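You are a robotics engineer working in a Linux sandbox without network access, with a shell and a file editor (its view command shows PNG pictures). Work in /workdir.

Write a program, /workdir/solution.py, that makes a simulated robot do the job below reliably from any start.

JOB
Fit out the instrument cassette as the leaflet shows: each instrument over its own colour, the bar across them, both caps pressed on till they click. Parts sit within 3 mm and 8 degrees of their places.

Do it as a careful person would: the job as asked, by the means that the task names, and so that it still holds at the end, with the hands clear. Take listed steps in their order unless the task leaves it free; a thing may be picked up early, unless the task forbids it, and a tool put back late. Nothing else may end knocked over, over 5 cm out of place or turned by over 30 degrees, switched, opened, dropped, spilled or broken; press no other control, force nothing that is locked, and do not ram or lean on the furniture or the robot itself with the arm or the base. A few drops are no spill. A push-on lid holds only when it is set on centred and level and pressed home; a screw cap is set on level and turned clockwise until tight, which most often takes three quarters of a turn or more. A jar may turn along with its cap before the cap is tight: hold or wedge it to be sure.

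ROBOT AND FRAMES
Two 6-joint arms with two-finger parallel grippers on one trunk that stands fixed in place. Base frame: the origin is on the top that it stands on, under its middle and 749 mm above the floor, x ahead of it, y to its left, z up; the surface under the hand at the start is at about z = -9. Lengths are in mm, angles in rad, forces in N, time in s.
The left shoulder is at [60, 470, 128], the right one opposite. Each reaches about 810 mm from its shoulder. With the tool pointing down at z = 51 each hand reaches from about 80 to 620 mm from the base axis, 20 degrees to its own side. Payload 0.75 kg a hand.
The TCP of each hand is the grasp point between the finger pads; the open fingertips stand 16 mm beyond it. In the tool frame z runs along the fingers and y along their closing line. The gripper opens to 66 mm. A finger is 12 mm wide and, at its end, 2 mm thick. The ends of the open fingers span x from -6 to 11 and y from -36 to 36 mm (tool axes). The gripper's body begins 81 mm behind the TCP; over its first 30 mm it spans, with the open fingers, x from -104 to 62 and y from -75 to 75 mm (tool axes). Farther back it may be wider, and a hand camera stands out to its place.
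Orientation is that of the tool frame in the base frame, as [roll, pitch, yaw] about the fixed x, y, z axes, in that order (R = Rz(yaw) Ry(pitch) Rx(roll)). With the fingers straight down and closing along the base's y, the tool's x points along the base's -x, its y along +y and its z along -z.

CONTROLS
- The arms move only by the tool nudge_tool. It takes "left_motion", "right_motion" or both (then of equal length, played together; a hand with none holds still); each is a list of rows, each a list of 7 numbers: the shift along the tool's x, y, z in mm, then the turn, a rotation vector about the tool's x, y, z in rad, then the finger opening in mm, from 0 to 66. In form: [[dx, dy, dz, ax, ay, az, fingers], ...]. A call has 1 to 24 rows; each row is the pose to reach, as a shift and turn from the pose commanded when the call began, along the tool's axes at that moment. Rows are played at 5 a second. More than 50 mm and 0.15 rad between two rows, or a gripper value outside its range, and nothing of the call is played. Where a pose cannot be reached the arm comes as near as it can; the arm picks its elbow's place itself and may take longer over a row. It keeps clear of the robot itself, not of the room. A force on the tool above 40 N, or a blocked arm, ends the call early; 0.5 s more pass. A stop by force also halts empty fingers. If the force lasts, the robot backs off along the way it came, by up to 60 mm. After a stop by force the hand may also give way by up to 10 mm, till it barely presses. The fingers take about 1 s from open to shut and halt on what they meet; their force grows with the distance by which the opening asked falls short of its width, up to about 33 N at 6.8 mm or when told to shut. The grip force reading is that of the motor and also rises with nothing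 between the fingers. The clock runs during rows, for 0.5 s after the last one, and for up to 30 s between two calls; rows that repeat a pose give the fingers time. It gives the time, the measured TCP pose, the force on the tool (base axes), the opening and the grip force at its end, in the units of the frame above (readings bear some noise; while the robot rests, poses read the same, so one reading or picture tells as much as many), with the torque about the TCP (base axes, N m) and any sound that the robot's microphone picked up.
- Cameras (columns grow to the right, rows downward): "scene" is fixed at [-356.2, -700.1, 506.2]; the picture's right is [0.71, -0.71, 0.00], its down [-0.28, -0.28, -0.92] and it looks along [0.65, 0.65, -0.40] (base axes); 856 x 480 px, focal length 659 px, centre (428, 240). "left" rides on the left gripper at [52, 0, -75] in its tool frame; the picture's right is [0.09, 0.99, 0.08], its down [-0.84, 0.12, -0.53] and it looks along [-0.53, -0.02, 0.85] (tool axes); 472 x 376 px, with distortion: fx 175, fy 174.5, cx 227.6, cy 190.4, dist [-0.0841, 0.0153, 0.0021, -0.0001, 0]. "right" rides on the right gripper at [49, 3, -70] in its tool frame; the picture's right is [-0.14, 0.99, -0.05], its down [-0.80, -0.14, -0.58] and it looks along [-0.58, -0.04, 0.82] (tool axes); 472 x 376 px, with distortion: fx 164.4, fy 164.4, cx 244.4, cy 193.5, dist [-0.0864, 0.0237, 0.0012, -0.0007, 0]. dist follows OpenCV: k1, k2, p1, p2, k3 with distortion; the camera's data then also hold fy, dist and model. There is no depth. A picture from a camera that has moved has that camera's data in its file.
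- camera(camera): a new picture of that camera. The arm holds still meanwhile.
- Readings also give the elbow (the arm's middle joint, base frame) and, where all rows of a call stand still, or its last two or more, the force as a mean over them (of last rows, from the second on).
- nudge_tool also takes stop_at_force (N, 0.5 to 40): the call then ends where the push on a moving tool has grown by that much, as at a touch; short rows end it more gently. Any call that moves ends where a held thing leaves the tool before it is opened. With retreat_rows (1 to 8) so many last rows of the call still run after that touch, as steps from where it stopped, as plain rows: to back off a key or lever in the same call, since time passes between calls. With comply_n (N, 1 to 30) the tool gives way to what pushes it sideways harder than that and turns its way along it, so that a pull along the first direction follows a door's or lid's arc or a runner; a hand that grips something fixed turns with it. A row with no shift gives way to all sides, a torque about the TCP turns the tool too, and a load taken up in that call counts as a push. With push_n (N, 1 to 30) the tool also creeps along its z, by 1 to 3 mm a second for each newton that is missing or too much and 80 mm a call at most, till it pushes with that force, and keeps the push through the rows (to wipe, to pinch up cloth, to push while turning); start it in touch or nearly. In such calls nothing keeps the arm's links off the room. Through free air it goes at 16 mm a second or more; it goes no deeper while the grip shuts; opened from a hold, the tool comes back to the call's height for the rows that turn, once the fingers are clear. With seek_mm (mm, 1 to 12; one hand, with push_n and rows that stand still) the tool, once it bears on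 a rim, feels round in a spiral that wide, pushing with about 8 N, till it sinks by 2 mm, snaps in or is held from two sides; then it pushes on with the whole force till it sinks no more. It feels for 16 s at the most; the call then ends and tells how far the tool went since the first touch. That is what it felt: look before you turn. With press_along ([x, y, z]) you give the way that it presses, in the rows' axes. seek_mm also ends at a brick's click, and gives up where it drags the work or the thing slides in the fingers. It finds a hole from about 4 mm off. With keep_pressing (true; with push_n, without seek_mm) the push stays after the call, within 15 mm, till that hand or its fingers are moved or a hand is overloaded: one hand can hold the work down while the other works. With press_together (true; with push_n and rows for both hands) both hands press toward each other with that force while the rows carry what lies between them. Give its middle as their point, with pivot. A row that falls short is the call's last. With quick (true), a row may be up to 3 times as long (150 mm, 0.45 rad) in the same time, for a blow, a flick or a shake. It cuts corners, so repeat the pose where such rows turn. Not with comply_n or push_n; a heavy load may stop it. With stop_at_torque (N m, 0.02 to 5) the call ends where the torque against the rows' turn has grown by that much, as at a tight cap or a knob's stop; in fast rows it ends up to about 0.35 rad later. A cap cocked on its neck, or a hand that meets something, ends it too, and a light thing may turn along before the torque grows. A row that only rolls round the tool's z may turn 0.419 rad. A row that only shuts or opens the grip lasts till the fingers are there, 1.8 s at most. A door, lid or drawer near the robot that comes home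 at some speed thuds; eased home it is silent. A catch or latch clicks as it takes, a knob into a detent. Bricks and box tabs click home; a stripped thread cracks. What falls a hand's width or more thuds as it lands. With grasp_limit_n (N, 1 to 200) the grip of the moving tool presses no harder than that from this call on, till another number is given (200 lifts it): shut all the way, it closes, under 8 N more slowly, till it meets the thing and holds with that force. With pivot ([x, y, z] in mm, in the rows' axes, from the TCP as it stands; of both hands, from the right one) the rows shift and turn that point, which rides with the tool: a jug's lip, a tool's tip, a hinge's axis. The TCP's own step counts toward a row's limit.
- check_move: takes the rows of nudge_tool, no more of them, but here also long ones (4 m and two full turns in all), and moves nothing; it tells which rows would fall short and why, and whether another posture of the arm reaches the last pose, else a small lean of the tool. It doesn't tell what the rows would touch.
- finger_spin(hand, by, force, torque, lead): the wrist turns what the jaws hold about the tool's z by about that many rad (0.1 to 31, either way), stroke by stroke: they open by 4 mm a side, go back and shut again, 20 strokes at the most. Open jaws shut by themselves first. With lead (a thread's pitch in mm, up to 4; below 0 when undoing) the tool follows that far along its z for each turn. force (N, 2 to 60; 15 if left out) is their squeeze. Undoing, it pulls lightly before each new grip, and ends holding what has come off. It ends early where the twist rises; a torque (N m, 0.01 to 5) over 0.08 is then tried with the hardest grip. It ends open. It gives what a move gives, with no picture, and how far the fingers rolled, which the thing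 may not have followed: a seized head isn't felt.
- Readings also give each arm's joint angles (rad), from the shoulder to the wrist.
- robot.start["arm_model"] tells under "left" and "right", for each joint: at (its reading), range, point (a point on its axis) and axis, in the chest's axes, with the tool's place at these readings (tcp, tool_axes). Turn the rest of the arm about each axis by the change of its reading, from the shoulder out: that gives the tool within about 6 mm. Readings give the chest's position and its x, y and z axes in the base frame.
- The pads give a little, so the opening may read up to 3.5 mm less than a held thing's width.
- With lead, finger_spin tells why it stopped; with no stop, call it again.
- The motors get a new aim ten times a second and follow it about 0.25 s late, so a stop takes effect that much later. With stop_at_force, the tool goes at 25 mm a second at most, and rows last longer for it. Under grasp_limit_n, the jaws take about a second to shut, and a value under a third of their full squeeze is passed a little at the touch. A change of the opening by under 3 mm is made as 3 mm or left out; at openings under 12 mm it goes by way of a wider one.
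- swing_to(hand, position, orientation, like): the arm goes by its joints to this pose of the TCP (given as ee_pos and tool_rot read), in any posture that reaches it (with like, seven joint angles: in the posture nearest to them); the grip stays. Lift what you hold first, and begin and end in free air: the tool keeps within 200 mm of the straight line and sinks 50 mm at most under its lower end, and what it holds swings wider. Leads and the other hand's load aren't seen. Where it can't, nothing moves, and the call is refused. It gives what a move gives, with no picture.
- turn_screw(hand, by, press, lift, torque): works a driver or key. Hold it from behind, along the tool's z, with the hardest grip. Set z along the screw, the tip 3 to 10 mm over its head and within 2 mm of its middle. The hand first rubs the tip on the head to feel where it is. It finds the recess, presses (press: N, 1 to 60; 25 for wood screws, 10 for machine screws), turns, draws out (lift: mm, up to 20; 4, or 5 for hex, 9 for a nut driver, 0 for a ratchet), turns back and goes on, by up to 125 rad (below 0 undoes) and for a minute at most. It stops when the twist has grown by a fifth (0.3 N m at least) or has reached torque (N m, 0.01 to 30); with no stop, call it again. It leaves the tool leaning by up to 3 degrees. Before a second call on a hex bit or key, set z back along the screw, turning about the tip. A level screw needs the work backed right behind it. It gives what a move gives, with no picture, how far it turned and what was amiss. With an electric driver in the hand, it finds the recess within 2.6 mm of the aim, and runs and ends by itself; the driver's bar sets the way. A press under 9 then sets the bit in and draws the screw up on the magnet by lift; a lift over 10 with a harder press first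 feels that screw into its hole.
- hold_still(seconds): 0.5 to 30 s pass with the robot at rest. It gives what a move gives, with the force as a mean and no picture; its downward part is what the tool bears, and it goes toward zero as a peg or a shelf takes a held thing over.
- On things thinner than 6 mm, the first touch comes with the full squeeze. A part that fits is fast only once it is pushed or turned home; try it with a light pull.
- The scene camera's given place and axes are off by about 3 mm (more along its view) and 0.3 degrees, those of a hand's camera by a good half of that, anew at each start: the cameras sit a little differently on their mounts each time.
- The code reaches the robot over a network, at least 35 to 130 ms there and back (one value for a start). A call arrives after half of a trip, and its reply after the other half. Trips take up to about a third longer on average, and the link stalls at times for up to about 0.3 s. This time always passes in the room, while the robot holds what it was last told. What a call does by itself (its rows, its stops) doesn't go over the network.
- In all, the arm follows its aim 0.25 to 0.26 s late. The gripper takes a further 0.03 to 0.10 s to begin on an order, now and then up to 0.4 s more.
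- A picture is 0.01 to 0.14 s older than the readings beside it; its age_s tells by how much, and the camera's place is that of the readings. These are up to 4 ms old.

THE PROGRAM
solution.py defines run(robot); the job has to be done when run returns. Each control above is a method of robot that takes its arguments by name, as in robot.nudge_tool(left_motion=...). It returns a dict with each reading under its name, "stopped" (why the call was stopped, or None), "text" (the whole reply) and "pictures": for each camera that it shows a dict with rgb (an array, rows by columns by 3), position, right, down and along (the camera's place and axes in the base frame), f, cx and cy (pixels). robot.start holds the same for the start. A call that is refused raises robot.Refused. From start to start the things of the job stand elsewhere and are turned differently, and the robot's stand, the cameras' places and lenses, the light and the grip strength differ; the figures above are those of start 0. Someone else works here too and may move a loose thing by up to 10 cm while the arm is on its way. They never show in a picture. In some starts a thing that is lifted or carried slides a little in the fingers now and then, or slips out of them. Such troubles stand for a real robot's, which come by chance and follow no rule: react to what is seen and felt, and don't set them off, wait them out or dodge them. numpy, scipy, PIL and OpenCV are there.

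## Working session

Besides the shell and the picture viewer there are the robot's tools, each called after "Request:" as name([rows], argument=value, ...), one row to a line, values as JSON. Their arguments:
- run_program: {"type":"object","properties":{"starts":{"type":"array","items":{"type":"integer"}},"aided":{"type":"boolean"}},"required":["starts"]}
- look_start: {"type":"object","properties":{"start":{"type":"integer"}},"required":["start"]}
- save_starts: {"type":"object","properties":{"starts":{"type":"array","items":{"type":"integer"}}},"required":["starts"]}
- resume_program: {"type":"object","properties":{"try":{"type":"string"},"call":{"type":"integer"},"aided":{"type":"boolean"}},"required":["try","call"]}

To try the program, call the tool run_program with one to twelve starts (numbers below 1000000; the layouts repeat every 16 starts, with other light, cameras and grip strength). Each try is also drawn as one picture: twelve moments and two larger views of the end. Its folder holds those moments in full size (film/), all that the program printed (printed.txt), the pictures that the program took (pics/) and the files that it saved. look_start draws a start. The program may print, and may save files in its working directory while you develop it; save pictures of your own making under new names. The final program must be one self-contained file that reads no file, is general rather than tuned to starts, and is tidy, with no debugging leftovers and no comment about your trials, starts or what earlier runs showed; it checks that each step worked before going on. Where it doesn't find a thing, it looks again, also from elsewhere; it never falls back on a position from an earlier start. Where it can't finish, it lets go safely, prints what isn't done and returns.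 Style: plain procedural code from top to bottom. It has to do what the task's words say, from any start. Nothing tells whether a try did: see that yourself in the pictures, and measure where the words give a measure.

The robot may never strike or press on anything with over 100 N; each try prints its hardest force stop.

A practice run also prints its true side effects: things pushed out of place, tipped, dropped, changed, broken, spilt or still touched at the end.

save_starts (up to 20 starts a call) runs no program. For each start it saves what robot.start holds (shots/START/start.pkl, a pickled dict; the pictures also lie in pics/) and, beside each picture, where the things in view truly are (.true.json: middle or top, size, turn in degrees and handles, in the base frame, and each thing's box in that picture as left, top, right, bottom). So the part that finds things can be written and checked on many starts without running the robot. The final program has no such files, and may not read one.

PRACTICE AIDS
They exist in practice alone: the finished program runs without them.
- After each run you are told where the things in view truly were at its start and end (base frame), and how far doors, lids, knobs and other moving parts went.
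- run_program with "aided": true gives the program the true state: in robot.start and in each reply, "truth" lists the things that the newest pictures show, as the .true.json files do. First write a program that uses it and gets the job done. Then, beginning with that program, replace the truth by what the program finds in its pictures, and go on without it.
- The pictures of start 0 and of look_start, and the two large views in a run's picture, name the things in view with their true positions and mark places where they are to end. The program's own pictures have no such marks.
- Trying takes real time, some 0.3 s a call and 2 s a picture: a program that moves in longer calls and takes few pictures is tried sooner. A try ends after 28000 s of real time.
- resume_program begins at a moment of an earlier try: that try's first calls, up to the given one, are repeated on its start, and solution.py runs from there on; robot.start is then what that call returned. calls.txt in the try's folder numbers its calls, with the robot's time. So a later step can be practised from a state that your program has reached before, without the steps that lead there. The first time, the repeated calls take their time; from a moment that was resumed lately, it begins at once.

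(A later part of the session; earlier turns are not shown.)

```bash
cd /workdir && cat src/60_parts.py src/65_plan.py
```

```text
# ---------------------------------------------------------------- finding the parts

def likeness(colours, kind):
    """How much each of these balanced colours looks like a kind of part, from 0 to 1."""
    hue, saturation, value = cv2.split(cv2.cvtColor(np.maximum(colours, 0), cv2.COLOR_RGB2HSV))
    _, hues, saturations, values, _ = KINDS[kind]
    hue = (hue - np.mean(hues) + 180) % 360 + np.mean(hues) - 180
    misses = ((hue - np.clip(hue, *hues)) * np.maximum(saturation, 0.15) / 3,
              (saturation - np.clip(saturation, *saturations)) / (0.02 + 0.12 * np.clip(saturation, *saturations)),
              (value / np.clip(value + 1e-3, *values) - 1) / 0.15)
    return np.exp(-sum(miss ** 2 for miss in misses)).astype(np.float32)


def overhead_views(pictures, grid):
    """For each picture, its colours at the points of a grid and how well it sees them."""
    views = []
    for picture in pictures:
        pixels = pixels_of(picture, grid)
        away = picture["view"][:3, 3] - grid
        weight = (sample(picture["free"], pixels) > 0.9) * (away[..., 2] / length(away)) ** 5
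        views.append((sample(picture["colour"], pixels), weight))
    return views


def extent(kind, place, margin=0):
    """The corners of a box round a part, an instrument's tips included."""
    size = (158, 12, 11) if kind in INSTRUMENTS else np.add(KINDS[kind].size, (0, 0, 13 * (kind == "bur holder")))
    return apply(place, box(np.multiply(size, WORLD["scale"]) + 2 * margin, (0, 0, -margin)))


def best_matches(alike, clutter, size):
    """Score, cell and yaw of the best spots that are alike over this size and clear around it."""
    cells = np.argwhere(alike - 0.8 * cv2.GaussianBlur(clutter, (0, 0), size[1] / 2) > 0.25)[:, ::-1]
    cells = np.r_[cells[::1 + len(cells) // 6000], [(0, 0)]]
    along, (end, side) = np.linspace(-1, 1, 12), size[:2] / 2 + 7
    middle = along * (size[0] / 2 - size[1] / 4)
    lines = np.r_[middle + 1j * (size[1] / 2 - 3.5) * (-1) ** np.arange(12),
                  middle + 1j * side, middle - 1j * side, 2j * along + end, 2j * along - end] / MAP_CELL
    yaws, scores = np.arange(0, np.pi, 6 / size[0]), []
    for probes in np.outer(np.exp(1j * yaws), lines):
        probes = cells[:, None] + np.c_[probes.real, probes.imag]
        around = sample(clutter, probes[:, 12:]).reshape(-1, 2, 2, 12).mean(3).max(2)
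        scores.append(sample(alike, probes[:, :12]).mean(1) - around @ (0.6, 0.2))
    yaws, scores, matches = yaws[np.argmax(scores, axis=0)], np.max(scores, axis=0), []
    while scores.max() > 0.15 and len(matches) < 6:
        best = scores.argmax()
        matches.append((scores[best], cells[best], yaws[best]))
        away = (cells - cells[best]) @ (1, 1j) * np.exp(-1j * yaws[best]) * MAP_CELL
        scores[(abs(away.real) < end) & (abs(away.imag) < side)] = 0
    return matches


def vacancy(xs, ys, taken):
    """A map over this grid that is 0 under the taken hulls and 1 elsewhere."""
    vacant = np.ones((len(ys), len(xs)), np.float32)
    for hull in taken:
        cv2.fillConvexPoly(vacant, cv2.convexHull(np.int32((np.array(hull)[:, :2] - (xs[0], ys[0])) / MAP_CELL)), 0)
    return vacant


def spot_parts(pictures, kinds, taken, least):
    """Kind and pose of those of these parts that show well enough on the table, off the taken hulls."""
    xs, ys = np.arange(10, 720, MAP_CELL), np.arange(-560, 720, MAP_CELL)
    views = {z: overhead_views(pictures, np.dstack(np.meshgrid(xs, ys, z))) for z in (11, 21)}
    found = []
    for kind in sorted(kinds, key=list(KINDS).index):
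        size, vacant = size_of(kind), vacancy(xs, ys, taken + [extent(*part, 4) for part in found])
        foot = RACK_HEIGHT * WORLD["scale"] * (kind in INSTRUMENTS)
        colours, weights = zip(*views[11 if foot + size[2] < 22 else 21])
        shares = np.float32(weights / (sum(weights) + 0.02))
        clutter = alike = sum(likeness(c, kind) * share for c, share in zip(colours, shares))
        if kind in ("bar", "dispenser", "cap"):
            gaudy = sum((np.ptp(c, axis=2) > 0.3 * c.max(2)) * share for c, share in zip(colours, shares))
            clutter = np.maximum(alike, 1.3 * gaudy)
        candidates, neighbours = [], [place[:3, 3] for other, place in found if other in INSTRUMENTS]
        for score, (i, j), yaw in best_matches(alike * vacant, clutter, size):
            place = pose((xs[i], ys[j], foot), (0, 0, yaw))
            best = [k for k in np.argsort(-shares[:, j, i])[:3] if shares[k, j, i] > 0]
            place = best_fit([pictures[best[0]]], kind, nearby(kind, place), freedom(kind, place))[0]
            fits = [fit_part([pictures[k]], kind, place, freedom(kind, place)) for k in best]
            support = np.average([fit[1] for fit in fits], weights=shares[best, j, i])
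            if kind == "black" and neighbours:
                support *= 1 - 0.3 * (length(np.array(neighbours) - place[:3, 3]).min() > 150)
            candidates.append((score ** 0.5 * support, max(fits, key=lambda fit: fit[1])[0]))
        score, place = max(candidates, key=lambda candidate: candidate[0], default=(0, None))
        note("spot", kind, *["%.2f@%d,%d" % (c[0], *c[1][:2, 3]) for c in sorted(candidates, key=lambda c: -c[0])[:3]])  #DBG
        if score > least:
            found.append((kind, right_way_round(pictures, kind, place) if kind in INSTRUMENTS else place))
    return found


def nearby(kind, place):
    """Poses round a rough one, close enough together for a fit to start from."""
    if kind in LONG:
        return [place @ pose((x, 0, 0)) for x in (0, -12, 12, -25, 25)]
    yaws = (0,) if kind in ROUND else (0, 0.5, -0.5)
    return [pose(place[:3, 3] + (x, y, 0), (0, 0, yaw)) @ pose(-place[:3, 3]) @ place
            for x, y in ((0, 0), (6, 0), (-6, 0), (0, 6), (0, -6)) for yaw in yaws]


def best_fit(pictures, kind, guesses, spread):
    """The best pose and its support among fits that start from these guesses."""
    best = guesses[0], 0
    for guess in guesses:
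        best = max(best, fit_part(pictures, kind, guess, spread), key=lambda fit: fit[1])
        if best[1] > 0.88:
            break
    return best


def freedom(kind, place):
    """How far the shift and turn of a part that lies at rest may differ from a rough guess."""
    if kind in INSTRUMENTS:
        return 10, 10, 0.1, 0, 0.003, 0.2
    return 10, 10, 0.05, 0, 0, 0.2 * (kind not in ROUND or abs(place[2, 2]) < 0.9)


def off_ground(kind, place):
    """How high a part's lowest point is above the table or the cassette's floor."""
    inside = np.all(abs(middle_of(kind, inverse(WORLD["cassette"]) @ place)[:2]) < (144, 89))
    return apply(place, np.vstack(shape_of(kind)[0]))[:, 2].min() - FLOOR_HEIGHT * inside


def tumbled(kind, place, quarters):
    """A pose turned about the part's middle by so many quarter turns about its x and y axes."""
    middle = pose(size_of(kind) * (0, 0, 0.5))
    return place @ middle @ pose(turn=np.pi / 2 * np.r_[quarters, 0]) @ inverse(middle)


def surprise(place, expected):
    """How much less a match counts for lying far from where the part is expected."""
    return max(length(place[:3, 3] - expected[:3, 3]) - 130, 0) / 700


def fit_at_rest(pictures, kind, guesses):
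    """The best pose, on the ground or on top of something, and its support. The first guess is the likeliest."""
    fits, reaches = [], (9, 6, 3, 1.5)
    for guess in guesses:
        gap, spread = off_ground(kind, guess), freedom(kind, guess)
        if gap < 6:
            fits.append((*fit_part(pictures, kind, raised(guess, -gap), spread, reaches), 0.06))
        if gap > 0:
            roll, pitch = 0.02 * (kind not in (*INSTRUMENTS, "bar")), 0.1 if kind in LONG else 0.02
            frame = pose(middle_of(kind, guess), (0, 0, yaw_of(guess)))
            place, support = fit_part(pictures, kind, guess, (8, 8, 5, roll, pitch, spread[5]), reaches, frame)
            fits.append((place, support * (off_ground(kind, place) > -3), 0))
    return max(fits, key=lambda fit: fit[1] + fit[2] - surprise(fit[0], guesses[0]))[:2]


def mark_contrast(pictures, kind, place):
    """How clearly the hole, ring or burs that mark one face of a part show where this pose has them."""
    mark, contrasts = np.multiply(MARKS[kind], WORLD["scale"]), []
    for picture in pictures:
        eye = apply(inverse(place), picture["view"][:3, 3]) - mark
        across = (1, 0, 0) if kind == "bur holder" else np.cross(eye, (0, 0, 1)) / length(eye[:2])
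        line = mark + np.outer(np.linspace(-0.38, 0.38, 21) * size_of(kind)[1], across)
        pixels = pixels_of(picture, line[None], place)
        if eye[2] * np.sign(mark[2] - 1) > 0.25 * length(eye) and sample(picture["free"], pixels).min() > 0.9:
            contrasts.append(np.ptp(log_light(picture, pixels)))
    return np.mean(contrasts) if contrasts else 0.28 * (kind not in ("bar", "bur holder"))


def how_it_lies(pictures, kind, rough, taken):
    """Pose and support of a part near a rough pose but off the taken hulls, on any face and on top of anything."""
    xs, ys = middle_of(kind, rough)[:2, None] + np.arange(-190, 190, MAP_CELL)
    size, guesses = size_of(kind), [levelled(rough)]
    shifts, yaws = [pose((x, 0, 0)) for x in (0, 15, -15)], [pose(turn=(0, 0, 0.8 * i)) for i in range(4)]
    changes = shifts if kind in LONG else yaws
    faces = [(0, 0), (1, 0), (2, 0), (3, 0)] if kind == "comb" else [(0, 0), (1, 0), (0, 1)]
    faces = faces[:1 if kind in INSTRUMENTS else None if kind in ("comb", "bur holder") else 2]
    for z in (7, 17, 27, 37):
        views = overhead_views(pictures, np.dstack(np.meshgrid(xs, ys, z)))
        alike = np.float32(sum(likeness(c, kind) * (w > 0) for c, w in views) / (sum(w > 0 for _, w in views) + 0.01))
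        for _, (i, j), yaw in best_matches(alike * vacancy(xs, ys, taken), alike, size)[:2]:
            place = pose((xs[i], ys[j], z - size[2] / 2), (0, 0, yaw))
            guesses += [tumbled(kind, place @ change, face) for change in changes for face in faces]
    place, support = fit_at_rest(pictures, kind, guesses)
    if kind not in MARKS:
        return place, support

    # Several faces give much the same outline; the marked one tells them apart.
    turns = [(0, 0), (2, 0), (1, 0), (3, 0), (0, 1), (0, 3)][:{"bar": 4, "dispenser": 6}.get(kind, 2)]
    place = max((tumbled(kind, place, turn) for turn in turns), key=lambda copy: mark_contrast(pictures, kind, copy))
    place, again = fit_at_rest(pictures, kind, [place])
    return place, max(support, again)


def right_way_round(pictures, kind, place):
    """An instrument's pose, turned end for end if its steel tips show that it lies that way."""
    if kind == "red":
        tips = np.r_[72 + 6 * np.exp(1j * np.r_[0.7:2.4:10j, -0.7:-2.4:10j]), -77:-68:6j]
    else:
        bends = TIPS.get(kind, BENT_TIP)
        tips = np.concatenate([np.linspace(a, b, 8) for a, b in zip(bends, bends[1:])])
        tips = np.r_[tips, -tips.conj()]
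    plane = np.dstack(np.meshgrid(np.arange(-90, 90, 0.5), np.arange(-16, 16, 0.5), 5.5)) * WORLD["scale"]
    spots = 2 * (np.outer((1, -1), tips) + 90 + 16j)
    votes = np.zeros(2)
    for picture in pictures:
        pixels = pixels_of(picture, plane, place)
        light = log_light(picture, pixels)
        lines = abs(light - cv2.GaussianBlur(light, (0, 0), 3))
        seen = cv2.erode(sample(picture["free"], pixels), np.ones((15, 15))) > 0.9
        votes += sample((np.minimum(lines, 0.15) - 0.015) * seen, np.dstack([spots.real, spots.imag])).mean(1)
    note("way", kind, 100 * votes)  #DBG
    return place @ pose(turn=(0, 0, np.pi * votes.argmax()))


# ---------------------------------------------------------------- planning

def grips_of(kind):
    """Ways to hold a part: cost, fingertips' place on it, yaw of the hand, width held."""
    size, ways = size_of(kind), (0, np.pi)
    if kind in INSTRUMENTS:
        return [(abs(x) / 30, (x, 0, -2.5), yaw, size[1]) for x in (0, -12, 12, -23, 23) for yaw in ways]
    if kind == "comb":
        return [(abs(x * np.cos(yaw) + 2) / 10 - 1.1, (x * WORLD["scale"], 0, 8), yaw, size[1])
                for x in TEETH for yaw in ways]
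    if kind == "bar":
        return [(abs(x - 39) / 25, (-x * np.cos(yaw), 0, 4), yaw, size[1]) for x in TEETH for yaw in ways]
    if kind == "bur holder":
        return [(1.5 * (i % 2), (0, 0, 12), i * np.pi / 2, size[1 - i % 2]) for i in range(4)]
    count, height = {"dispenser": (4, 12), "pot": (12, 13), "cap": (12, 3)}[kind]
    return [(0, (0, 0, height), 2 * np.pi * i / count, size[1]) for i in range(count)]


def turned_copies(kind, place):
    """The poses in which a part looks the same as in this one."""
    count = 1 if kind in INSTRUMENTS else {"dispenser": 4, "pot": 12, "cap": 12}.get(kind, 2)
    return [place @ pose(turn=(0, 0, 2 * np.pi * i / count)) for i in range(count)]


def overlook(hand, part, tool, shift=(0, 0, 0)):
    """A free pose, as like this one of the tool as may be, from which its camera takes in a part."""
    middle, size = middle_of(part["kind"], part["place"]), size_of(part["kind"])[0]
    leans = {(0, 0): 0.5, (-0.35, 0): 1, (0.6, 0): 5, (0.5, -0.3): 5, (0.5, 0.3): 5, (0, -0.5): 5, (-0.4, -0.4): 5}
    aims = [(0, pose(middle - tool[:3, 3]) @ tool)]
    aims += [(rank + cost, pointing_down(middle, yaw_of(tool) + np.pi + turn, lean))
             for rank, turn in enumerate((0, 0.7, -0.7, 1.5, -1.5, 3.1)) for lean, cost in leans.items()]
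    best = parking(hand), np.inf
    for (cost, aim), share in itertools.product(sorted(aims, key=lambda aim: aim[0]), (1, 0.6, 0.2)):
        if best[1] < cost + 0.5:
            break
        wanted = aim @ pose(np.multiply(shift, share) + (0.25 * size - 20, 0, -90 - 0.3 * size))
        stand = drawn_in(hand, wanted)
        cramped = max(10 - clearance(hand, stand, WIDE_OPEN), 0) + 100 * (not reachable(hand, stand))
        cost += cramped + cramped ** 2 / 10 + length(stand[:3, 3] - wanted[:3, 3]) / 20 + 4 * (1 - share)
        if cost < best[1] and (stand[0, 3] > 280 or robot_agrees(hand, [stand], WIDE_OPEN)):
            best = stand, cost
    return best[0]


def strain(hand, tool, opening, least=-4):
    """The cost of being near joint limits or obstacles at a pose and above it; inf if too near."""
    joints = np.array([joints_for(hand, raised(tool, height)) for height in (0, 60)])
    margin = np.minimum(joints - JOINT_LOW, JOINT_HIGH - joints).min()
    if margin < 0.07:
        return np.inf
    room = np.inf
    for height in (0, 8, 16, 30):
        room = min(room, clearance(hand, raised(tool, height), opening))
        if room < least:
            return np.inf
    return 6 * max(0, 0.35 - margin) + 0.15 * max(0, 8 - room) + 2 * max(0, 1.5 - room)


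def robot_agrees(hand, poses, opening):
    """Whether the robot, which keeps clear of its own body, would go through these poses."""
    if "robot" not in WORLD: return True  #DBG
    knots = [joints_for(hand, tool) for tool in (parking(hand), *poses)]
    path = [*np.linspace(ARMS[hand]["command"], knots[0], 4)[1:-1], *np.linspace(*knots[:2], 5), *knots[2:]]
    reply = WORLD["robot"].check_move(**rows_for(hand, path, opening))
    if reply.get(hand + " hand would fall short"): note("refused", reply["text"][:120])  #DBG
    return not reply.get(hand + " hand would fall short")


def upright_options(part):
    """Ways to come at an upright part: cost, the tool's pose on it before and after gripping, width, gap.

    A part that is not a rod tips to follow fingers that lean sideways.
    """
    rod = part["kind"] in INSTRUMENTS
    for (cost, spot, yaw, width), pitch, lean in itertools.product(grips_of(part["kind"]), PITCHES, LEANS):
        tips = pointing_down(np.add(spot, (0, 0, 5 * abs(pitch) + max(0, 1 - apply(part["place"], spot)[2]))), yaw)
        back, pivot = pose(turn=(0, pitch, 0)) @ pose((0, 0, -TCP_TO_TIP)), 8 * rod
        leaning = (raised(tips, 0.4 * width * abs(lean) * (not rod))
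                   @ pose((0, 0, -pivot), (lean, 0, 0)) @ pose((0, 0, pivot)) @ back)
        cost += 5 * pitch ** 2 + 1.5 * max(0, -pitch) + (5 * abs(lean) if rod else 9 * abs(lean) ** 0.5)
        yield {"cost": cost, "approach": leaning, "grip": leaning if rod else tips @ back,
               "width": width, "gap": PICK_GAP, "rest": pose()}


def righting_options(part):
    """Ways to take up a part that has fallen over and rest it on an edge, from where it tips toward upright.

    The hand leans one way to grip and the other way to let go. A long part that cannot be
    gripped lengthwise is rolled over sideways.
    """
    kind, size, place = part["kind"], size_of(part["kind"]), part["place"]
    corners = np.vstack(shape_of(kind)[0])
    by_tooth = kind == "comb" and place[2, 2] > -0.6
    spots = [np.multiply((x, 0, 16.5), WORLD["scale"]) for x in TEETH[1:5]] if by_tooth else [size * (0, 0, 0.5)]
    for spot, quarter in itertools.product(spots, range(4)):
        base = pointing_down(spot, quarter * np.pi / 2)
        if kind in LONG and not by_tooth:
            tips = pointing_down(apply(place, spot) + (0, 0, 3), yaw_of(place) + np.pi * (quarter // 2))
            swings = [(inverse(place) @ tips, (0.78 * (-1) ** quarter, 0, 0), 0)]
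        elif abs((place @ base)[2, 1]) < 0.4 and (quarter % 2 or not by_tooth):
            plumb = np.arctan2(-(place @ base)[2, 0], -(place @ base)[2, 2])
            swings = [(base @ pose(turn=(0, plumb - np.sign(plumb) * lean, 0)),
                       (0, np.sign(plumb) * min(1.25 - lean, abs(plumb) - lean, 0.8), 0), 20 * (lean - 0.6) ** 2)
                      for lean in (0, 0.25, 0.45, 0.6, 0.75)]
        else:
            continue
        for tips, turn, cost in swings:
            grip = tips @ pose((0, 0, 3 - TCP_TO_TIP))
            rest = pointing_down((0, 0, 0)) @ pose(turn=turn) @ inverse(grip)
            rest = pose(turn=(0, 0, -yaw_of(rest))) @ pose(-middle_of(kind, rest)) @ rest
            width = 13 * WORLD["scale"] if by_tooth else np.ptp(apply(inverse(grip), corners)[:, 1])
            yield {"cost": cost + abs(spot[0]) / 10, "approach": grip, "grip": grip, "width": width,
                   "gap": NARROW_GAP if by_tooth else PICK_GAP, "rest": raised(rest, -apply(rest, corners)[:, 2].min())}


def plan_move(part, places):
    """The best way for one hand to take a part to one of these poses, or None. Fresh grips are preferred."""
    best, targets = {"cost": np.inf}, [copy for place in places for copy in turned_copies(part["kind"], place)]
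    options = list(upright_options(part) if upright(part["place"]) else righting_options(part))
    for option, tried in itertools.product(options, part["tried"]):
        option["cost"] += 2 * (length((option["grip"] - tried)[:3, :3].ravel()) < 0.3)
    options += [dict(option, gap=NARROW_GAP, cost=option["cost"] + 3) for option in options]
    for option, hand in itertools.product(sorted(options, key=lambda option: option["cost"]), SIDES):
        if option["cost"] > best["cost"] - 0.3:
            break
        pick, width, opening = part["place"] @ option["approach"], option["width"], option["width"] + option["gap"]
        if option["cost"] + strain(hand, pick, opening) >= best["cost"] - 0.05:
            continue
        cost = option["cost"] + max(strain(hand, pick, closing) for closing in np.linspace(opening, width + 1, 3))
        costs = [cost + strain(hand, target @ option["rest"] @ option["grip"], width + RELEASE_GAP,
                               least=0 if len(part["tried"]) < 4 else -3) for target in targets]
        if min(costs) < best["cost"] - 0.05 and robot_agrees(hand, [raised(pick, 60), pick], opening):
            target = targets[np.argmin(costs)] @ option["rest"]
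            best = dict(option, part=part, hand=hand, cost=min(costs), target=target)
    return best if "hand" in best else None


def floor_plan(but):
    """The sides of the outlines of all that stands on the table but one part."""
    return [ConvexHull(np.array(hull)[:, :2]).equations for hull in occupied(but) + WORLD["rails"]]


def room_at(outlines, points):
    """How far each of these points is from the nearest outline."""
    return np.min([(points[:, :2] @ sides[:, :2].T + sides[:, 2]).max(1) for sides in outlines], axis=0)


def free_places(part, near):
    """A few poses on the bare table with room all round the part, as near to a point as there are."""
    outlines, places = floor_plan(but=part), []
    spots = itertools.product(range(160, 450, 20), range(-320, 401, 20))
    for spot in sorted(spots, key=lambda spot: length(np.subtract(spot, near))):
        if len(places) < 12 and all(length(place[:2, 3] - spot) > 70 for place in places):
            for yaw in np.arange(4) * np.pi / 4 if size_of(part["kind"])[0] > 30 else (0, np.pi / 4):
                place = pose((*spot, 0), (0, 0, yaw))
                if room_at(outlines, apply(place, keel(part["kind"]))).min() > 42:
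                    places.append(place)
    return places


def plan_slide(part):
    """A way to slide a part to a roomier spot, or None. The fingers bear on its rear, so that it does not tip."""
    kind, place, outlines, options = part["kind"], part["place"], floor_plan(but=part), []
    top = np.r_[middle_of(kind, place)[:2], apply(place, box(size_of(kind)))[:, 2].max()]
    ways = sorted(circle(SLIDE), key=lambda way: -room_at(outlines, np.linspace(top, top + way, 6)).sum())[:3]
    for hand, yaw, pitch, lean in itertools.product(SIDES, np.arange(0, 6.2, 0.13), PITCHES, (0, 0.6, -0.6, 0.7, -0.7)):
        tool = pointing_down(top, yaw) @ pose(turn=(lean, 0, 0)) @ pose(turn=(0, pitch, 0))
        fingers = apply(tool, hand_points(0)[0])
        touching = fingers[fingers[:, 2] < fingers[:, 2].min() + 0.3].mean(0)
        for way in ways if reachable(hand, tool) else ():
            start = pose(top - touching - 0.36 * size_of(kind)[1] * way / SLIDE) @ tool
            cost = lean ** 2 + pitch ** 2 + strain(hand, start, SLIDE_GAP, least=-5)
            if cost < np.inf:
                options.append((cost + strain(hand, pose(way) @ start, 0), hand, start, way))
    for cost, hand, start, way in sorted(options, key=lambda option: option[0]):
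        if cost < np.inf and robot_agrees(hand, [raised(start, 60), raised(start, -3), pose(way) @ start], 0):
            grip = inverse(place) @ start
            return {"part": part, "hand": hand, "cost": cost, "approach": grip, "grip": grip, "way": way}
    return None


def plan_step(part, seat):
    """A move that takes a part into a seat or else to a handier place on the table, or None."""
    note_obstacles(but=part)
    target = WORLD["cassette"] @ seat
    plan = upright(part["place"]) and plan_move(part, [target])
    if plan:
        return dict(plan, seat=inverse(WORLD["cassette"]) @ plan["target"])
    plan = plan_move(part, free_places(part, target[:2, 3] - (170, 0)))
    if plan:
        return dict(plan, cost=plan["cost"] + 30)
    plan = plan_slide(part)
    return plan and dict(plan, cost=plan["cost"] + 60)
```

```bash
cd /workdir && ls; ls runs 2>/dev/null | tail -5; cat dev/sm.py; cat dev/ed.py
```

```text
build.py
dev
pics
runs
shots
solution.py
src
start0
v
034_start69
034_start70
034_start71
034_start72
034_start79
# sm.py run starts... : one line per attempt
import sys,re,glob
ALL='all' in sys.argv
for s in [a for a in sys.argv[2:] if a!='all'] or sorted(int(d.split('start')[1]) for d in glob.glob('/workdir/runs/%03d_*'%int(sys.argv[1]))):
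    T=open('/workdir/runs/%03d_start%s/notes.txt'%(int(sys.argv[1]),s)).read(); print('start',s,T.strip().split('\n')[-1])
    for B in T.split('==== ')[1:]:
        N=[(l.split()+['',''])[1:] for l in B.replace('[',' ').replace(']',' ').split('\n')[1:]]; G=lambda k:[n[1:-2] for n in N if n[0]==k]
        f=lambda v:'%d'%round(100*float(v))
        o=[B.split('\n')[0][:4].ljust(4),(B.split('\n')+['',''])[1].split(' ')[0]]
        o+=['L%s(%s)'%(l[0],' '.join(['%d'%float(v) for v in l[1:4]]+['%.1f'%float(v) for v in l[4:7]]+[f(l[7])])) for l in G('lies')]+['trav%d'%max(map(float,t)) for t in G('travel') if max(map(float,t))<0 and max(map(float,t))>-1e9]+['refu%d'%len(G('refused'))]*bool(G('refused'))
        o+=[p[0][0]+'%.1f'%float(p[1]) for p in G('plan')]+['o'+f(n[-1]) for n in G('over')]+['n'+f(n[-1]) for n in G('near')]
        H=G('held')
        if H: o+=['h'+f(H[0][-1])+'-'+f(min(float(h[-1]) for h in H)),'ch%d'%len(G('changed'))]
        if G('hop'): o+=['hops%d'%len(G('hop'))]+['d%.0f/%.0f'%(float(d[2]),float(d[5])) for d in G('down')]
        o+=['P%s:%.0fN'%(p[0],float(p[-1])) for p in G('press')[-1:]]+[h[0] for h in G('heard')]
        o+=['C%s %s s%s'%(c[0],' '.join(['%.1f'%float(v) for v in c[1:4]]+['%.0f'%float(v) for v in c[4:7]]),f(c[7])) for c in G('check')]
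        o+=['NOCAS']*len(G('no'))+['!'+' '.join(n)[:70] for n in G('SETBACK')]
        C=G('check') or G('heard') and [[0]*7+[1]]; fine=C and not G('lies') and not any('trav' in x for x in o) and float(G('plan')[0][1])<4 and len(G('hop'))<4 and float(C[-1][7])>.5 and max(abs(float(v)) for v in C[-1][1:4])<1.9 and not G('no') and not G('SETBACK') and min([float(n[-1]) for n in G('over')+G('near')]+[1])>.7 and ('cap' not in o[0] or G('heard'))
        if ALL or not fine: print(' '.join(o))
def sub(f,*pairs):
    import glob
    f=glob.glob('/workdir/src/'+str(f)+'*')[0]; s=open(f).read()
    for a,b in zip(pairs[::2],pairs[1::2]):
        assert a in s,(f,a); s=s.replace(a,b)
    open(f,'w').write(s)
def redef(name,text):
    import glob,re
    for f in glob.glob('/workdir/src/[0-9]*.py'):
        s=open(f).read(); m=re.search(r'^def %s\(.*?(?=^\S|\Z)'%name,s[:],re.S|re.M)
        if m:
            m=re.compile(r'^def %s\(.*?\n(?=\S|\Z)'%name,re.S|re.M).search(s)
            open(f,'w').write(s[:m.start()]+(text.strip('\n')+'\n\n\n' if text else '')+s[m.end():]); return
    assert 0,name
```

```bash
cd /workdir && cat src/50_obstacles.py
```

```text
# ---------------------------------------------------------------- obstacles

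def stereo_points(first, second):
    """World points of the corners that two pictures from nearby places share."""
    greys = [cv2.cvtColor(picture["rgb"], cv2.COLOR_RGB2GRAY) for picture in (first, second)]
    corners = cv2.goodFeaturesToTrack(greys[0], 900, 0.01, 4)
    if corners is None:
        return np.zeros((0, 3))
    origin, ray = first["view"][:3, 3], rays(first, corners) @ first["view"][:3, :3].T
    guess = pixels_of(second, origin + 330 * ray).astype(np.float32)
    tracked, found, _ = cv2.calcOpticalFlowPyrLK(*greys, corners, guess[:, None].copy(), winSize=(11, 11),
                                                 maxLevel=2, flags=cv2.OPTFLOW_USE_INITIAL_FLOW)
    other = rays(second, tracked) @ second["view"][:3, :3].T
    across = np.cross(ray, other)
    depth = (np.cross(second["view"][:3, 3] - origin, other) * across).sum(1) / (length(across) ** 2 + 1e-12)
    points = origin + ray * depth[:, None]
    miss = length(pixels_of(second, points) - tracked[:, 0])
    return points[(found[:, 0] > 0) & (miss < 0.6) & (depth > 140) & (depth < 600)]


def find_leaflets(points):
    """The leaning sheets among these points, each as the corners of a wedge that holds it."""
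    points = points[(points[:, 2] > 45) & (points[:, 2] < 330) & (points[:, 0] > 380)]
    chance, wedges = np.random.default_rng(0), []
    while len(points) >= 25:
        terms, sheet = np.c_[np.ones(len(points)), points[:, 1:]], np.zeros(len(points), bool)
        for _ in range(400):
            three = chance.choice(len(points), 3, replace=False)
            plane = np.linalg.lstsq(terms[three], points[three, 0], rcond=None)[0]
            on = abs(terms @ plane - points[:, 0]) < 10
            ys = np.sort(points[on, 1])
            gaps = ys[:-1][np.diff(ys) > 70] + 1
            on &= np.searchsorted(gaps, points[:, 1]) == np.searchsorted(gaps, points[three[0], 1])
            if abs(plane[1]) < 0.8 and -0.1 < plane[2] < 1 and on.sum() > sheet.sum():
                sheet = on
        if sheet.sum() < 25:
            break
        plane = np.linalg.lstsq(terms[sheet], points[sheet, 0], rcond=None)[0]
        ends = points[sheet, 1].min() - 25, points[sheet, 1].max() + 25
        wedges.append([(plane @ (1, y, z) + back, y, z) for y in ends for z in (0, 300) for back in (0, 300)])
        note("leaflet", sheet.sum(), len(points), plane, np.array(ends), points[sheet, 2].max())  #DBG
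        points = points[(points[:, 1] < ends[0]) | (points[:, 1] > ends[1])]
    return wedges


def look_ahead(hand):
    """Stereo points of what stands behind the work area on this hand's side."""
    side, pictures = SIDES[hand], []
    for y in (-25, -55):
        follow(hand, [pointing_down((360, y + 210 * side, 190), lean=(-1.05, 0))])
        pictures.append(look(hand))
    park(hand)
    return stereo_points(*pictures)


def table_edge(pictures):
    """A frame on the table's left edge, from the sharpest long line in these pictures."""
    best = 0, pose()
    for yaw in np.arange(-0.2, 0.2, 0.008):
        frame, ys = pose((300, 0, 0), (0, 0, yaw)), np.arange(520, 800, MAP_CELL)
        grid, steps, total = apply(frame, np.dstack(np.meshgrid(range(-300, 260, 8), ys, 0))), 0, 1e-3
        for colours, weights in overhead_views(pictures, grid):
            shades = np.log(np.maximum(colours, 0) + 0.2) @ SHADES
            weights = weights[3:] * (weights[:-3] > 0) * np.any(grid[:-3, :, :2] > (185, 590), axis=2)
            steps += (np.clip(shades[3:] - shades[:-3], -0.1, 0.1) * weights[..., None]).sum(1)
            total += weights.sum(1)
        strength = length(steps) / (total + 0.3 * total.max())
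        best = max(best, (strength.max(), frame @ pose((0, ys[strength.argmax()] + 3, 0))), key=lambda b: b[0])
    note("edge", best[0], best[1][:2, 3], yaw_of(best[1]))  #DBG
    return best[1]


def find_walls(pictures):
    """The walls to the left and ahead, as corners of boxes. They stand clear of the table and all on it."""
    edge = table_edge(pictures)
    inside = [apply(inverse(edge), part["place"][:3, 3]) + 58 for part in WORLD["parts"]]
    inside += [apply(inverse(edge), corner) - (17, 60, 0) for wedge in WORLD["leaflets"] for corner in wedge[2::4]]
    x, y, _ = np.max(inside + [(200, 14, 0)], axis=0)
    return [apply(edge, box((2000, 2000, 2000), shift)) for shift in ((0, y + 1000, -500), (x + 1000, -500, -500))]


def fixtures():
    """The walls, the leaflets, the robot's pole and the bases of its arms, each as corners of a hull."""
    ring = np.exp(2j * np.pi * (np.arange(8) + 0.5) / 8)
    columns = [(0, 62, 150), (0, 35, 700)]
    columns += [(complex(*shoulder(hand)[:2]), *size) for hand in SIDES for size in ((106, 20), (72, 190))]
    columns = [[(c.real, c.imag, z) for c in centre + radius * ring for z in (0, top)]
               for centre, radius, top in columns]
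    return WORLD["walls"] + WORLD["leaflets"] + columns


def rack_rails(parts):
    """The two rails on which the instruments lie side by side, each as corners of a box."""
    places = [part["place"] for part in parts if part["kind"] in INSTRUMENTS]
    if len(places) < 3:
        return []
    middles = np.array([place[:3, 3] for place in places])
    rack = min(places, key=lambda place: abs(apply(inverse(place), middles)[:, 0]).sum())
    across = apply(inverse(rack), middles)[:, 1]
    size, middle = (14, np.ptp(across) + 40, 9.5), (across.min() + across.max()) / 2
    return [apply(rack, box(size, (x * WORLD["scale"], middle, 0))) for x in (-40, 40)]


def cassette_box(size, shift=(0, 0, -FLOOR_HEIGHT)):
    return apply(WORLD["cassette"], box(size, shift) * WORLD["scale"])


def occupied(but=None):
    """The hulls of the fixtures, the cassette and the known parts."""
    parts = [extent(part["kind"], part["place"], 3) for part in WORLD["parts"] if part is not but]
    return fixtures() + [cassette_box((296, 186, 23))] + parts


def note_obstacles(but=None):
    """Note the faces of all that the hand must miss, and how much extra room each one needs."""
    hulls = [extent(part["kind"], part["place"]) for part in WORLD["parts"] if part is not but]
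    hulls += WORLD["rails"]
    hulls += [cassette_box(size, (x, 0, 0)) for x in POSTS for size in ((12, 12, BAR_SEAT), (8, 8, POST_TOP))]
    hulls += [cassette_box((5, 179, 23), (141.5 * side, 0, 0)) for side in (-1, 1)]
    hulls += [cassette_box((288, 5, 23), (0, 87 * side, 0)) for side in (-1, 1)]
    WORLD["obstacles"] = [(ConvexHull(hull), room) for group, room in ((hulls, 0), (fixtures(), 7)) for hull in group]


@functools.lru_cache(maxsize=None)
def hand_points(opening):
    """Points on the fingers and on the body of the hand, in its tool frame."""
    fingers = []
    for z in (*range(16, -30, -5), -38, -52, -68):
        spans = np.reshape([np.interp(-z, -FINGER[:, 0], column) for column in FINGER.T[1:]], (2, 2))
        xs, ys = (np.linspace(a, b, 2 + int((b - a) / (7 if z > -30 else 20))) for a, b in spans)
        fingers += [(x, side * (opening / 2 + y), z) for side in (-1, 1) for x in xs for y in ys]
    body = [point for spans in HAND_BODY
            for point in itertools.product(*(np.linspace(a, b, 2 + (b - a) // 45) for a, b in spans))]
    return np.array(fingers), np.array(body)


def clearance(hand, tool, opening, load=()):
    """The room, up to 15 mm, that is left round the hand and the points of a load in it."""
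    fingers, body = (apply(tool, points) for points in hand_points(round(opening)))
    q = joints_for(hand, tool)
    elbow = apply(pose(shoulder(hand), (0, 0, q[0])) @ pose(turn=(0, q[1], 0)), [(-22, -30, 320), (-22, 30, 320)])
    points = np.vstack([fingers, body, elbow, apply(tool, np.reshape(load, (-1, 3)))])
    guarded = apply(forward_kinematics(hand, q), KEEP_OUT[:, :3]) - (*shoulder(hand)[:2], 50)
    guarded[:, 2] = np.maximum(guarded[:, 2], 0)
    room = min(15, body[:, 2].min() - 20, *(length(guarded) - KEEP_OUT[:, 3] - 5))
    WORLD["tight"] = "wall/table"  #DBG
    low, high = points.min(0) - 25, points.max(0) + 25
    for hull, extra in WORLD["obstacles"]:
        if np.all(hull.min_bound < high) and np.all(hull.max_bound > low):
            if (points @ hull.equations[:, :3].T + hull.equations[:, 3]).max(1).min() - extra < room: WORLD["tight"] = str(np.r_[hull.min_bound, hull.max_bound].astype(int)) + str((points @ hull.equations[:, :3].T + hull.equations[:, 3]).max(1).argmin()) + "/%d/%d" % (len(fingers), len(fingers) + len(body))  #DBG
            room = min(room, (points @ hull.equations[:, :3].T + hull.equations[:, 3]).max(1).min() - extra)
    return room


def keel(kind):
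    """Points along the middle of a part's underside, from end to end."""
    return np.outer(np.linspace(-0.5, 0.5, 12), size_of(kind) * (1, 0, 0))


def travel(hand, goal, opening=None):
    """Go from a pose clear of the table to another, by the plainest way that is free."""
    if ARMS[hand]["adrift"]:
        renew_command(hand)
    start, width = tool_pose(hand), WORLD["reply"][hand + "_gripper_width"]
    load, routes = ARMS[hand]["load"], []
    load = apply(load["held"], keel(load["part"]["kind"])) if load else ()
    for height in (0, 110, 160):
        ends = [drawn_in(hand, raised(end, max(height - end[2, 3], 0))) for end in (start, goal)]
        middle = (ends[0][:3, 3] + ends[1][:3, 3]) / 2
        detours = [[drawn_in(hand, pose((x, min(middle[1], 380), middle[2]) - end[:3, 3]) @ end) for end in ends]
                   for x in (330, 250)]
        routes += [ends[:1] + detour + ends[1:] if height else detour for detour in [[]] + detours]
    rooms = []
    for route in routes:
        knots = [joints_for(hand, tool) for tool in (start, *route, goal)]
        steps = [q for a, b in zip(knots, knots[1:])
                 for q in np.linspace(a, b, 2 + int(length((a - b) * (9, 9, 9, 4, 4, 3))))]
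        room = [clearance(hand, tool_pose(hand, q), max(width, opening or 0), load) for q in steps]
        rooms.append(min(room) if all(reachable(hand, tool, 0.02) for tool in route) else min(room) - 30)
        if rooms[-1] > min(8, room[0] - 2, room[-1] - 2):
            break
    if len(rooms) > 1 or rooms[0] < 8: note("travel", np.array(rooms))  #DBG
    if max(rooms) < 0: clearance(hand, tool_pose(hand, steps[np.argmin(room)]), max(width, opening or 0), load); note("tight", np.argmin(room), len(room), np.array(room)[[0, -1]], WORLD["tight"], start[:3, 3], goal[:3, 3])  #DBG
    if max(rooms) < min(-20, room[0] - 2):
        raise Setback(f"the {hand} arm has no free way")
    follow(hand, routes[np.argmax(rooms)] + [goal], opening)


def parking(hand):
    return pointing_down((320, 370 * SIDES[hand], 210))


def park(hand):
    """Take a hand that is clear of the table to its own side."""
    travel(hand, parking(hand), WIDE_OPEN)
    renew_command(hand)


def take_turn(hand):
    """Get the other hand out of the way."""
    if WORLD["working"] != hand:
        park(WORLD["working"])
    WORLD["working"] = hand
```

```bash
cd /workdir && awk '/==== bar/{f=1} f' runs/034_start59/notes.txt | cut -c1-200 | head -70
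```

```text
649 ==== bar
654 over 139 [ 0.29 -0.34 -0.15] 0.92
654 plan right 1.94 [-44.18   0.    20.79] [ 0.32  0.   -0.95] [-0.95  0.   -0.32]
658 near 140 [-0.9   0.47 -0.01] 0.87
659 settle 1 [ 0.94 -0.09  1.19]
660 settle 1 [1.09 0.36 0.42]
662 grip 14.5 15.55 [ 0.55 -0.56  0.1 ]
664 held 141 [ -0.94   0.21   1.4  -24.62  -1.49   0.55] 0.55 0.76
664 changed
668 held 142 [-0.64  0.17 -3.45 13.01 14.27 -2.89] 0.6 0.72
668 changed
668 cassette 142 (array([0, 0]), array([-23.,  -4.]), 65) [np.int64(42)] [0.19 0.17 0.31] [ 2.08  3.3  -1.4 ]
669 held 143 [ -0.08  -0.19   2.3  -35.78 -11.06  12.18] 0.77 0.78
669 cassette 143 (array([0, 0]), array([-22.,  -1.]), 60) [np.int64(44)] [-0.08 -0.02 -0.13] [ 0.46 -1.52 -0.05]
671 hop 0 [0. 0.] [-0.48  0.32 10.99 -0.48 -0.07 10.61] [2.  3.2 4.2]
673 held 144 [ -1.53   0.03  -2.8  -55.32  11.69  20.41] 0.5 0.69
673 changed
673 cassette 144 (array([0, 0]), array([-13.,   1.]), 54) [np.int64(40)] [-0.13  0.17  0.13] [ 0.17 -1.88 -0.09]
673 down [0.73 0.21 6.58 0.73 0.34 6.29] [-6.4 -9.9 10.2]
677 hop 1 [ 0.19 -0.05] [ 0.68  0.68 12.56  0.68  1.05 12.06] [2.6 4.  5.6]
678 held 145 [  0.06  -0.12  -1.1  -50.58  20.87  18.19] 0.44 0.7
678 changed
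678 cassette 145 (array([0, 0]), array([-17.,  -3.]), 61) [np.int64(46)] [-1.34  0.67 -0.13] [-0.07  0.18 -0.49]
678 down [0.07 0.37 8.54 0.06 0.99 6.48] [ 4.3  6.5 17. ]
680 held 146 [  1.54   0.44  -3.08  43.89  39.42 -21.29] 0.42 0.59
680 changed
680 cassette 146 (array([0, 0]), array([-22.,  -4.]), 64) [np.int64(45)] [-0.    0.12  0.12] [0.3  0.99 0.86]
683 hop 2 [-0.08 -0.39] [-1.64  0.4  13.05 -1.66  1.04 10.73] [1.2 3.2 8.4]
685 held 147 [  0.01   1.17  -2.71 -39.54  16.75  25.91] 0.52 0.49
685 cassette 147 (array([1, 0]), array([-10.,  -3.]), 52) [np.int64(39)] [-5.49  4.03 -0.21] [  2.26  -2.07 -16.47]
685 down [-2.47  0.14  8.36 -2.54  2.67 13.58] [ 4.9  3.8 18.3]
688 hop 3 [ 0.58 -0.68] [-0.55 -0.21 14.14 -0.56 -0.11 12.92] [-2.5 -6.1  6.9]
690 held 148 [ -0.75   0.26  -1.29  47.41  14.93 -19.79] 0.52 0.52
690 cassette 148 (array([1, 0]), array([-14.,  -4.]), 56) [np.int64(40)] [-5.32  2.64  0.09] [-2.88  1.14 -2.86]
690 down [-2.52  0.94  8.81 -2.54  1.98 11.89] [-0.6 -1.9 15.3]
692 held 149 [ -0.74  -0.16   3.92  32.29 -13.47 -15.23] 0.37 0.44
692 cassette 149 (array([0, 0]), array([-18.,  -4.]), 64) [np.int64(44)] [-0.89  0.62 -0.28] [ 0.43  1.9  -0.94]
695 hop 4 [ 0.31 -0.7 ] [-0.18  0.1  11.98 -0.18  0.53 11.31] [0.4 1.7 7.2]
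696 held 150 [-0.75  0.44 -0.18  1.43  0.92 -6.33] 0.32 0.44
696 changed
696 cassette 150 (array([0, 0]), array([-12.,  -4.]), 51) [np.int64(39)] [-5.25  2.6   0.35] [ 2.55 -2.15 -3.11]
696 down [-1.89  0.94  8.93 -1.92  2.95 12.21] [ 4.1  6.4 17.9]
700 hop 5 [ 1.27 -1.16] [ 0.99 -1.54 13.14  0.99 -0.23 12.28] [2.1 2.9 7.7]
702 held 151 [ -1.57  -0.68   3.01   7.19  -8.79 -11.4 ] 0.32 0.41
702 cassette 151 (array([1, 0]), array([-12.,  -4.]), 53) [np.int64(40)] [-5.64  3.69 -0.06] [ 2.51  1.84 -5.51]
702 down [-1.54  0.57  8.93 -1.58  2.97 12.52] [ 6.8  8.5 18.3]
703 held 152 [  0.38  -1.18   4.81  85.2   -4.36 -36.9 ] 0.14 0.5
703 changed
703 cassette 152 (array([0, 0]), array([-15.,  -4.]), 57) [np.int64(43)] [-0.39  0.54 -0.15] [-6.93 -2.01  0.88]
706 hop 6 [0.29 0.26] [-0.27  0.04 11.02 -0.27  0.88  9.88] [1.7 2.4 5.4]
707 held 153 [-1.4  -0.41 -0.94 -8.66  6.   10.47] 0.48 0.66
707 changed
707 cassette 153 (array([0, 0]), array([-11.,  -2.]), 50) [np.int64(36)] [-1.93  0.88 -0.02] [ 3.32 -1.96 -2.18]
707 down [ 0.82 -0.39  6.35  0.82  0.22  7.51] [ 7.2  9.2 15.8]
712 hop 7 [ 0.08 -1.31] [-0.08 -0.29 11.69 -0.09 -0.1  10.26] [2.5 4.3 5.5]
714 held 154 [ -0.08  -0.43  -2.23  59.4   16.87 -24.04] 0.58 0.63
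714 cassette 154 (array([0, 0]), array([-13.,  -3.]), 45) [np.int64(33)] [-1.74  1.    0.05] [ 1.25  0.26 -0.92]
714 down [ 0.69 -0.65  5.42  0.67  0.05  7.82] [ 8.5 10.9 17.7]
716 held 155 [ 1.46 -0.1   3.45 -8.37 20.3   4.3 ] 0.32 0.63
716 changed
716 cassette 155 (array([0, 0]), array([-21.,  -6.]), 42) [np.int64(26)] [0.04 0.27 0.04] [ 1.85  3.9  -2.21]
719 hop 8 [ 1.44 -0.32] [ 1.02 -0.38 10.89  1.02  0.66  9.38] [1.8 3.  4.5]
720 held 156 [-1.57  0.16 -4.22  4.82  9.21 -8.37] 0.38 0.64
720 changed
720 cassette 156 (array([0, 0]), array([-14.,  -2.]), 43) [np.int64(33)] [-1.36  0.19 -0.06] [-0.59 -1.95  2.1 ]
720 down [ 0.72 -0.74  7.22  0.72  0.92  6.98] [ 6.4  8.5 14.6]
725 hop 9 [-0.73 -0.14] [-0.78 -0.04 11.49 -0.78  0.38 11.04] [2.3 4.2 5. ]
727 held 157 [  0.06   0.17  -1.01 -35.65  22.84  17.84] 0.45 0.7
727 changed
727 no cassette 157
```

```bash
cd /workdir && for d in runs/033_* runs/034_*; do echo -n "$d: "; awk '/==== bar/{f=1} /==== cap/{f=0} f' $d/notes.txt | grep -E " (hop|down|check) " | tr -d '[]' | awk '{ if($2=="hop") printf "h%s(%.1f,%.1f) ", $3,$8,$11; else if($2=="down") printf "D(%.1f,%.1f) ",$5,$8; else printf "C(z%.1f s%.2f) ",$6,$10 }' | cut -c1-330; echo; done
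```

```text
runs/033_start34: h0(11.3,11.2) D(0.3,0.9) C(z2.5 s0.52) 

runs/033_start36: h0(12.1,11.1) D(0.6,0.3) C(z0.1 s0.59) 

runs/033_start37: h0(11.3,11.8) D(3.6,3.6) C(z1.9 s0.51) 

runs/033_start39: h0(21.6,23.6) h1(20.8,24.2) h2(21.5,24.2) h3(21.1,23.2) h4(21.6,26.0) h5(21.8,25.9) h6(21.3,25.3) h7(19.7,21.2) h8(21.7,24.4) h9(12.2,12.4) D(1.7,1.2) C(z0.8 s0.54) 

runs/033_start40: h0(13.9,13.7) D(0.5,0.2) C(z1.6 s0.62) 

runs/033_start42: h0(12.7,11.5) D(0.2,-0.0) C(z2.0 s0.59) 

runs/033_start44: h0(9.3,9.6) D(0.6,0.7) C(z2.1 s0.58) 

runs/033_start46: h0(11.7,10.9) D(0.7,1.6) C(z1.8 s0.62) 

runs/033_start48: h0(15.4,17.3) D(0.3,1.4) C(z-0.4 s0.57) 

runs/033_start51: h0(11.7,11.8) D(0.4,1.2) C(z1.1 s0.55) 

runs/033_start57: h0(10.7,10.4) D(-0.1,-1.4) C(z-0.6 s0.48) 

runs/033_start65: h0(13.4,13.8) D(3.9,3.1) C(z2.3 s0.60) 

runs/034_start54: h0(13.1,13.0) D(-0.3,0.5) C(z1.6 s0.62) 

runs/034_start59: h0(11.0,10.6) D(6.6,6.3) h1(12.6,12.1) D(8.5,6.5) h2(13.1,10.7) D(8.4,13.6) h3(14.1,12.9) D(8.8,11.9) h4(12.0,11.3) D(8.9,12.2) h5(13.1,12.3) D(8.9,12.5) h6(11.0,9.9) D(6.3,7.5) h7(11.7,10.3) D(5.4,7.8) h8(10.9,9.4) D(7.2,7.0) h9(11.5,11.0) D(8.2,7.2) h10(10.1,8.6) D(7.8,5.5) h11(12.3,12.0) D(7.0,6.6) 

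runs/034_start61: h0(12.2,10.9) D(0.6,-0.1) C(z0.7 s0.56) 

runs/034_start63: h0(14.5,15.7) D(-0.9,-0.2) C(z2.3 s0.57) 

runs/034_start66: h0(9.3,8.5) D(0.4,-0.1) C(z2.4 s0.57) 

runs/034_start69: h0(14.1,13.7) D(0.8,1.5) C(z1.9 s0.53) 

runs/034_start70: h0(12.4,12.1) D(0.8,-0.2) C(z1.9 s0.62) 

runs/034_start71: h0(19.8,21.3) h1(21.0,23.3) h2(19.1,19.8) h3(20.5,21.9) h4(13.8,12.0) D(1.7,1.5) C(z1.4 s0.57) 

runs/034_start72: h0(13.6,13.9) D(5.7,0.9) C(z1.6 s0.52) 

runs/034_start79: h0(15.2,16.6) D(-0.0,0.2) C(z1.5 s0.60) 
```

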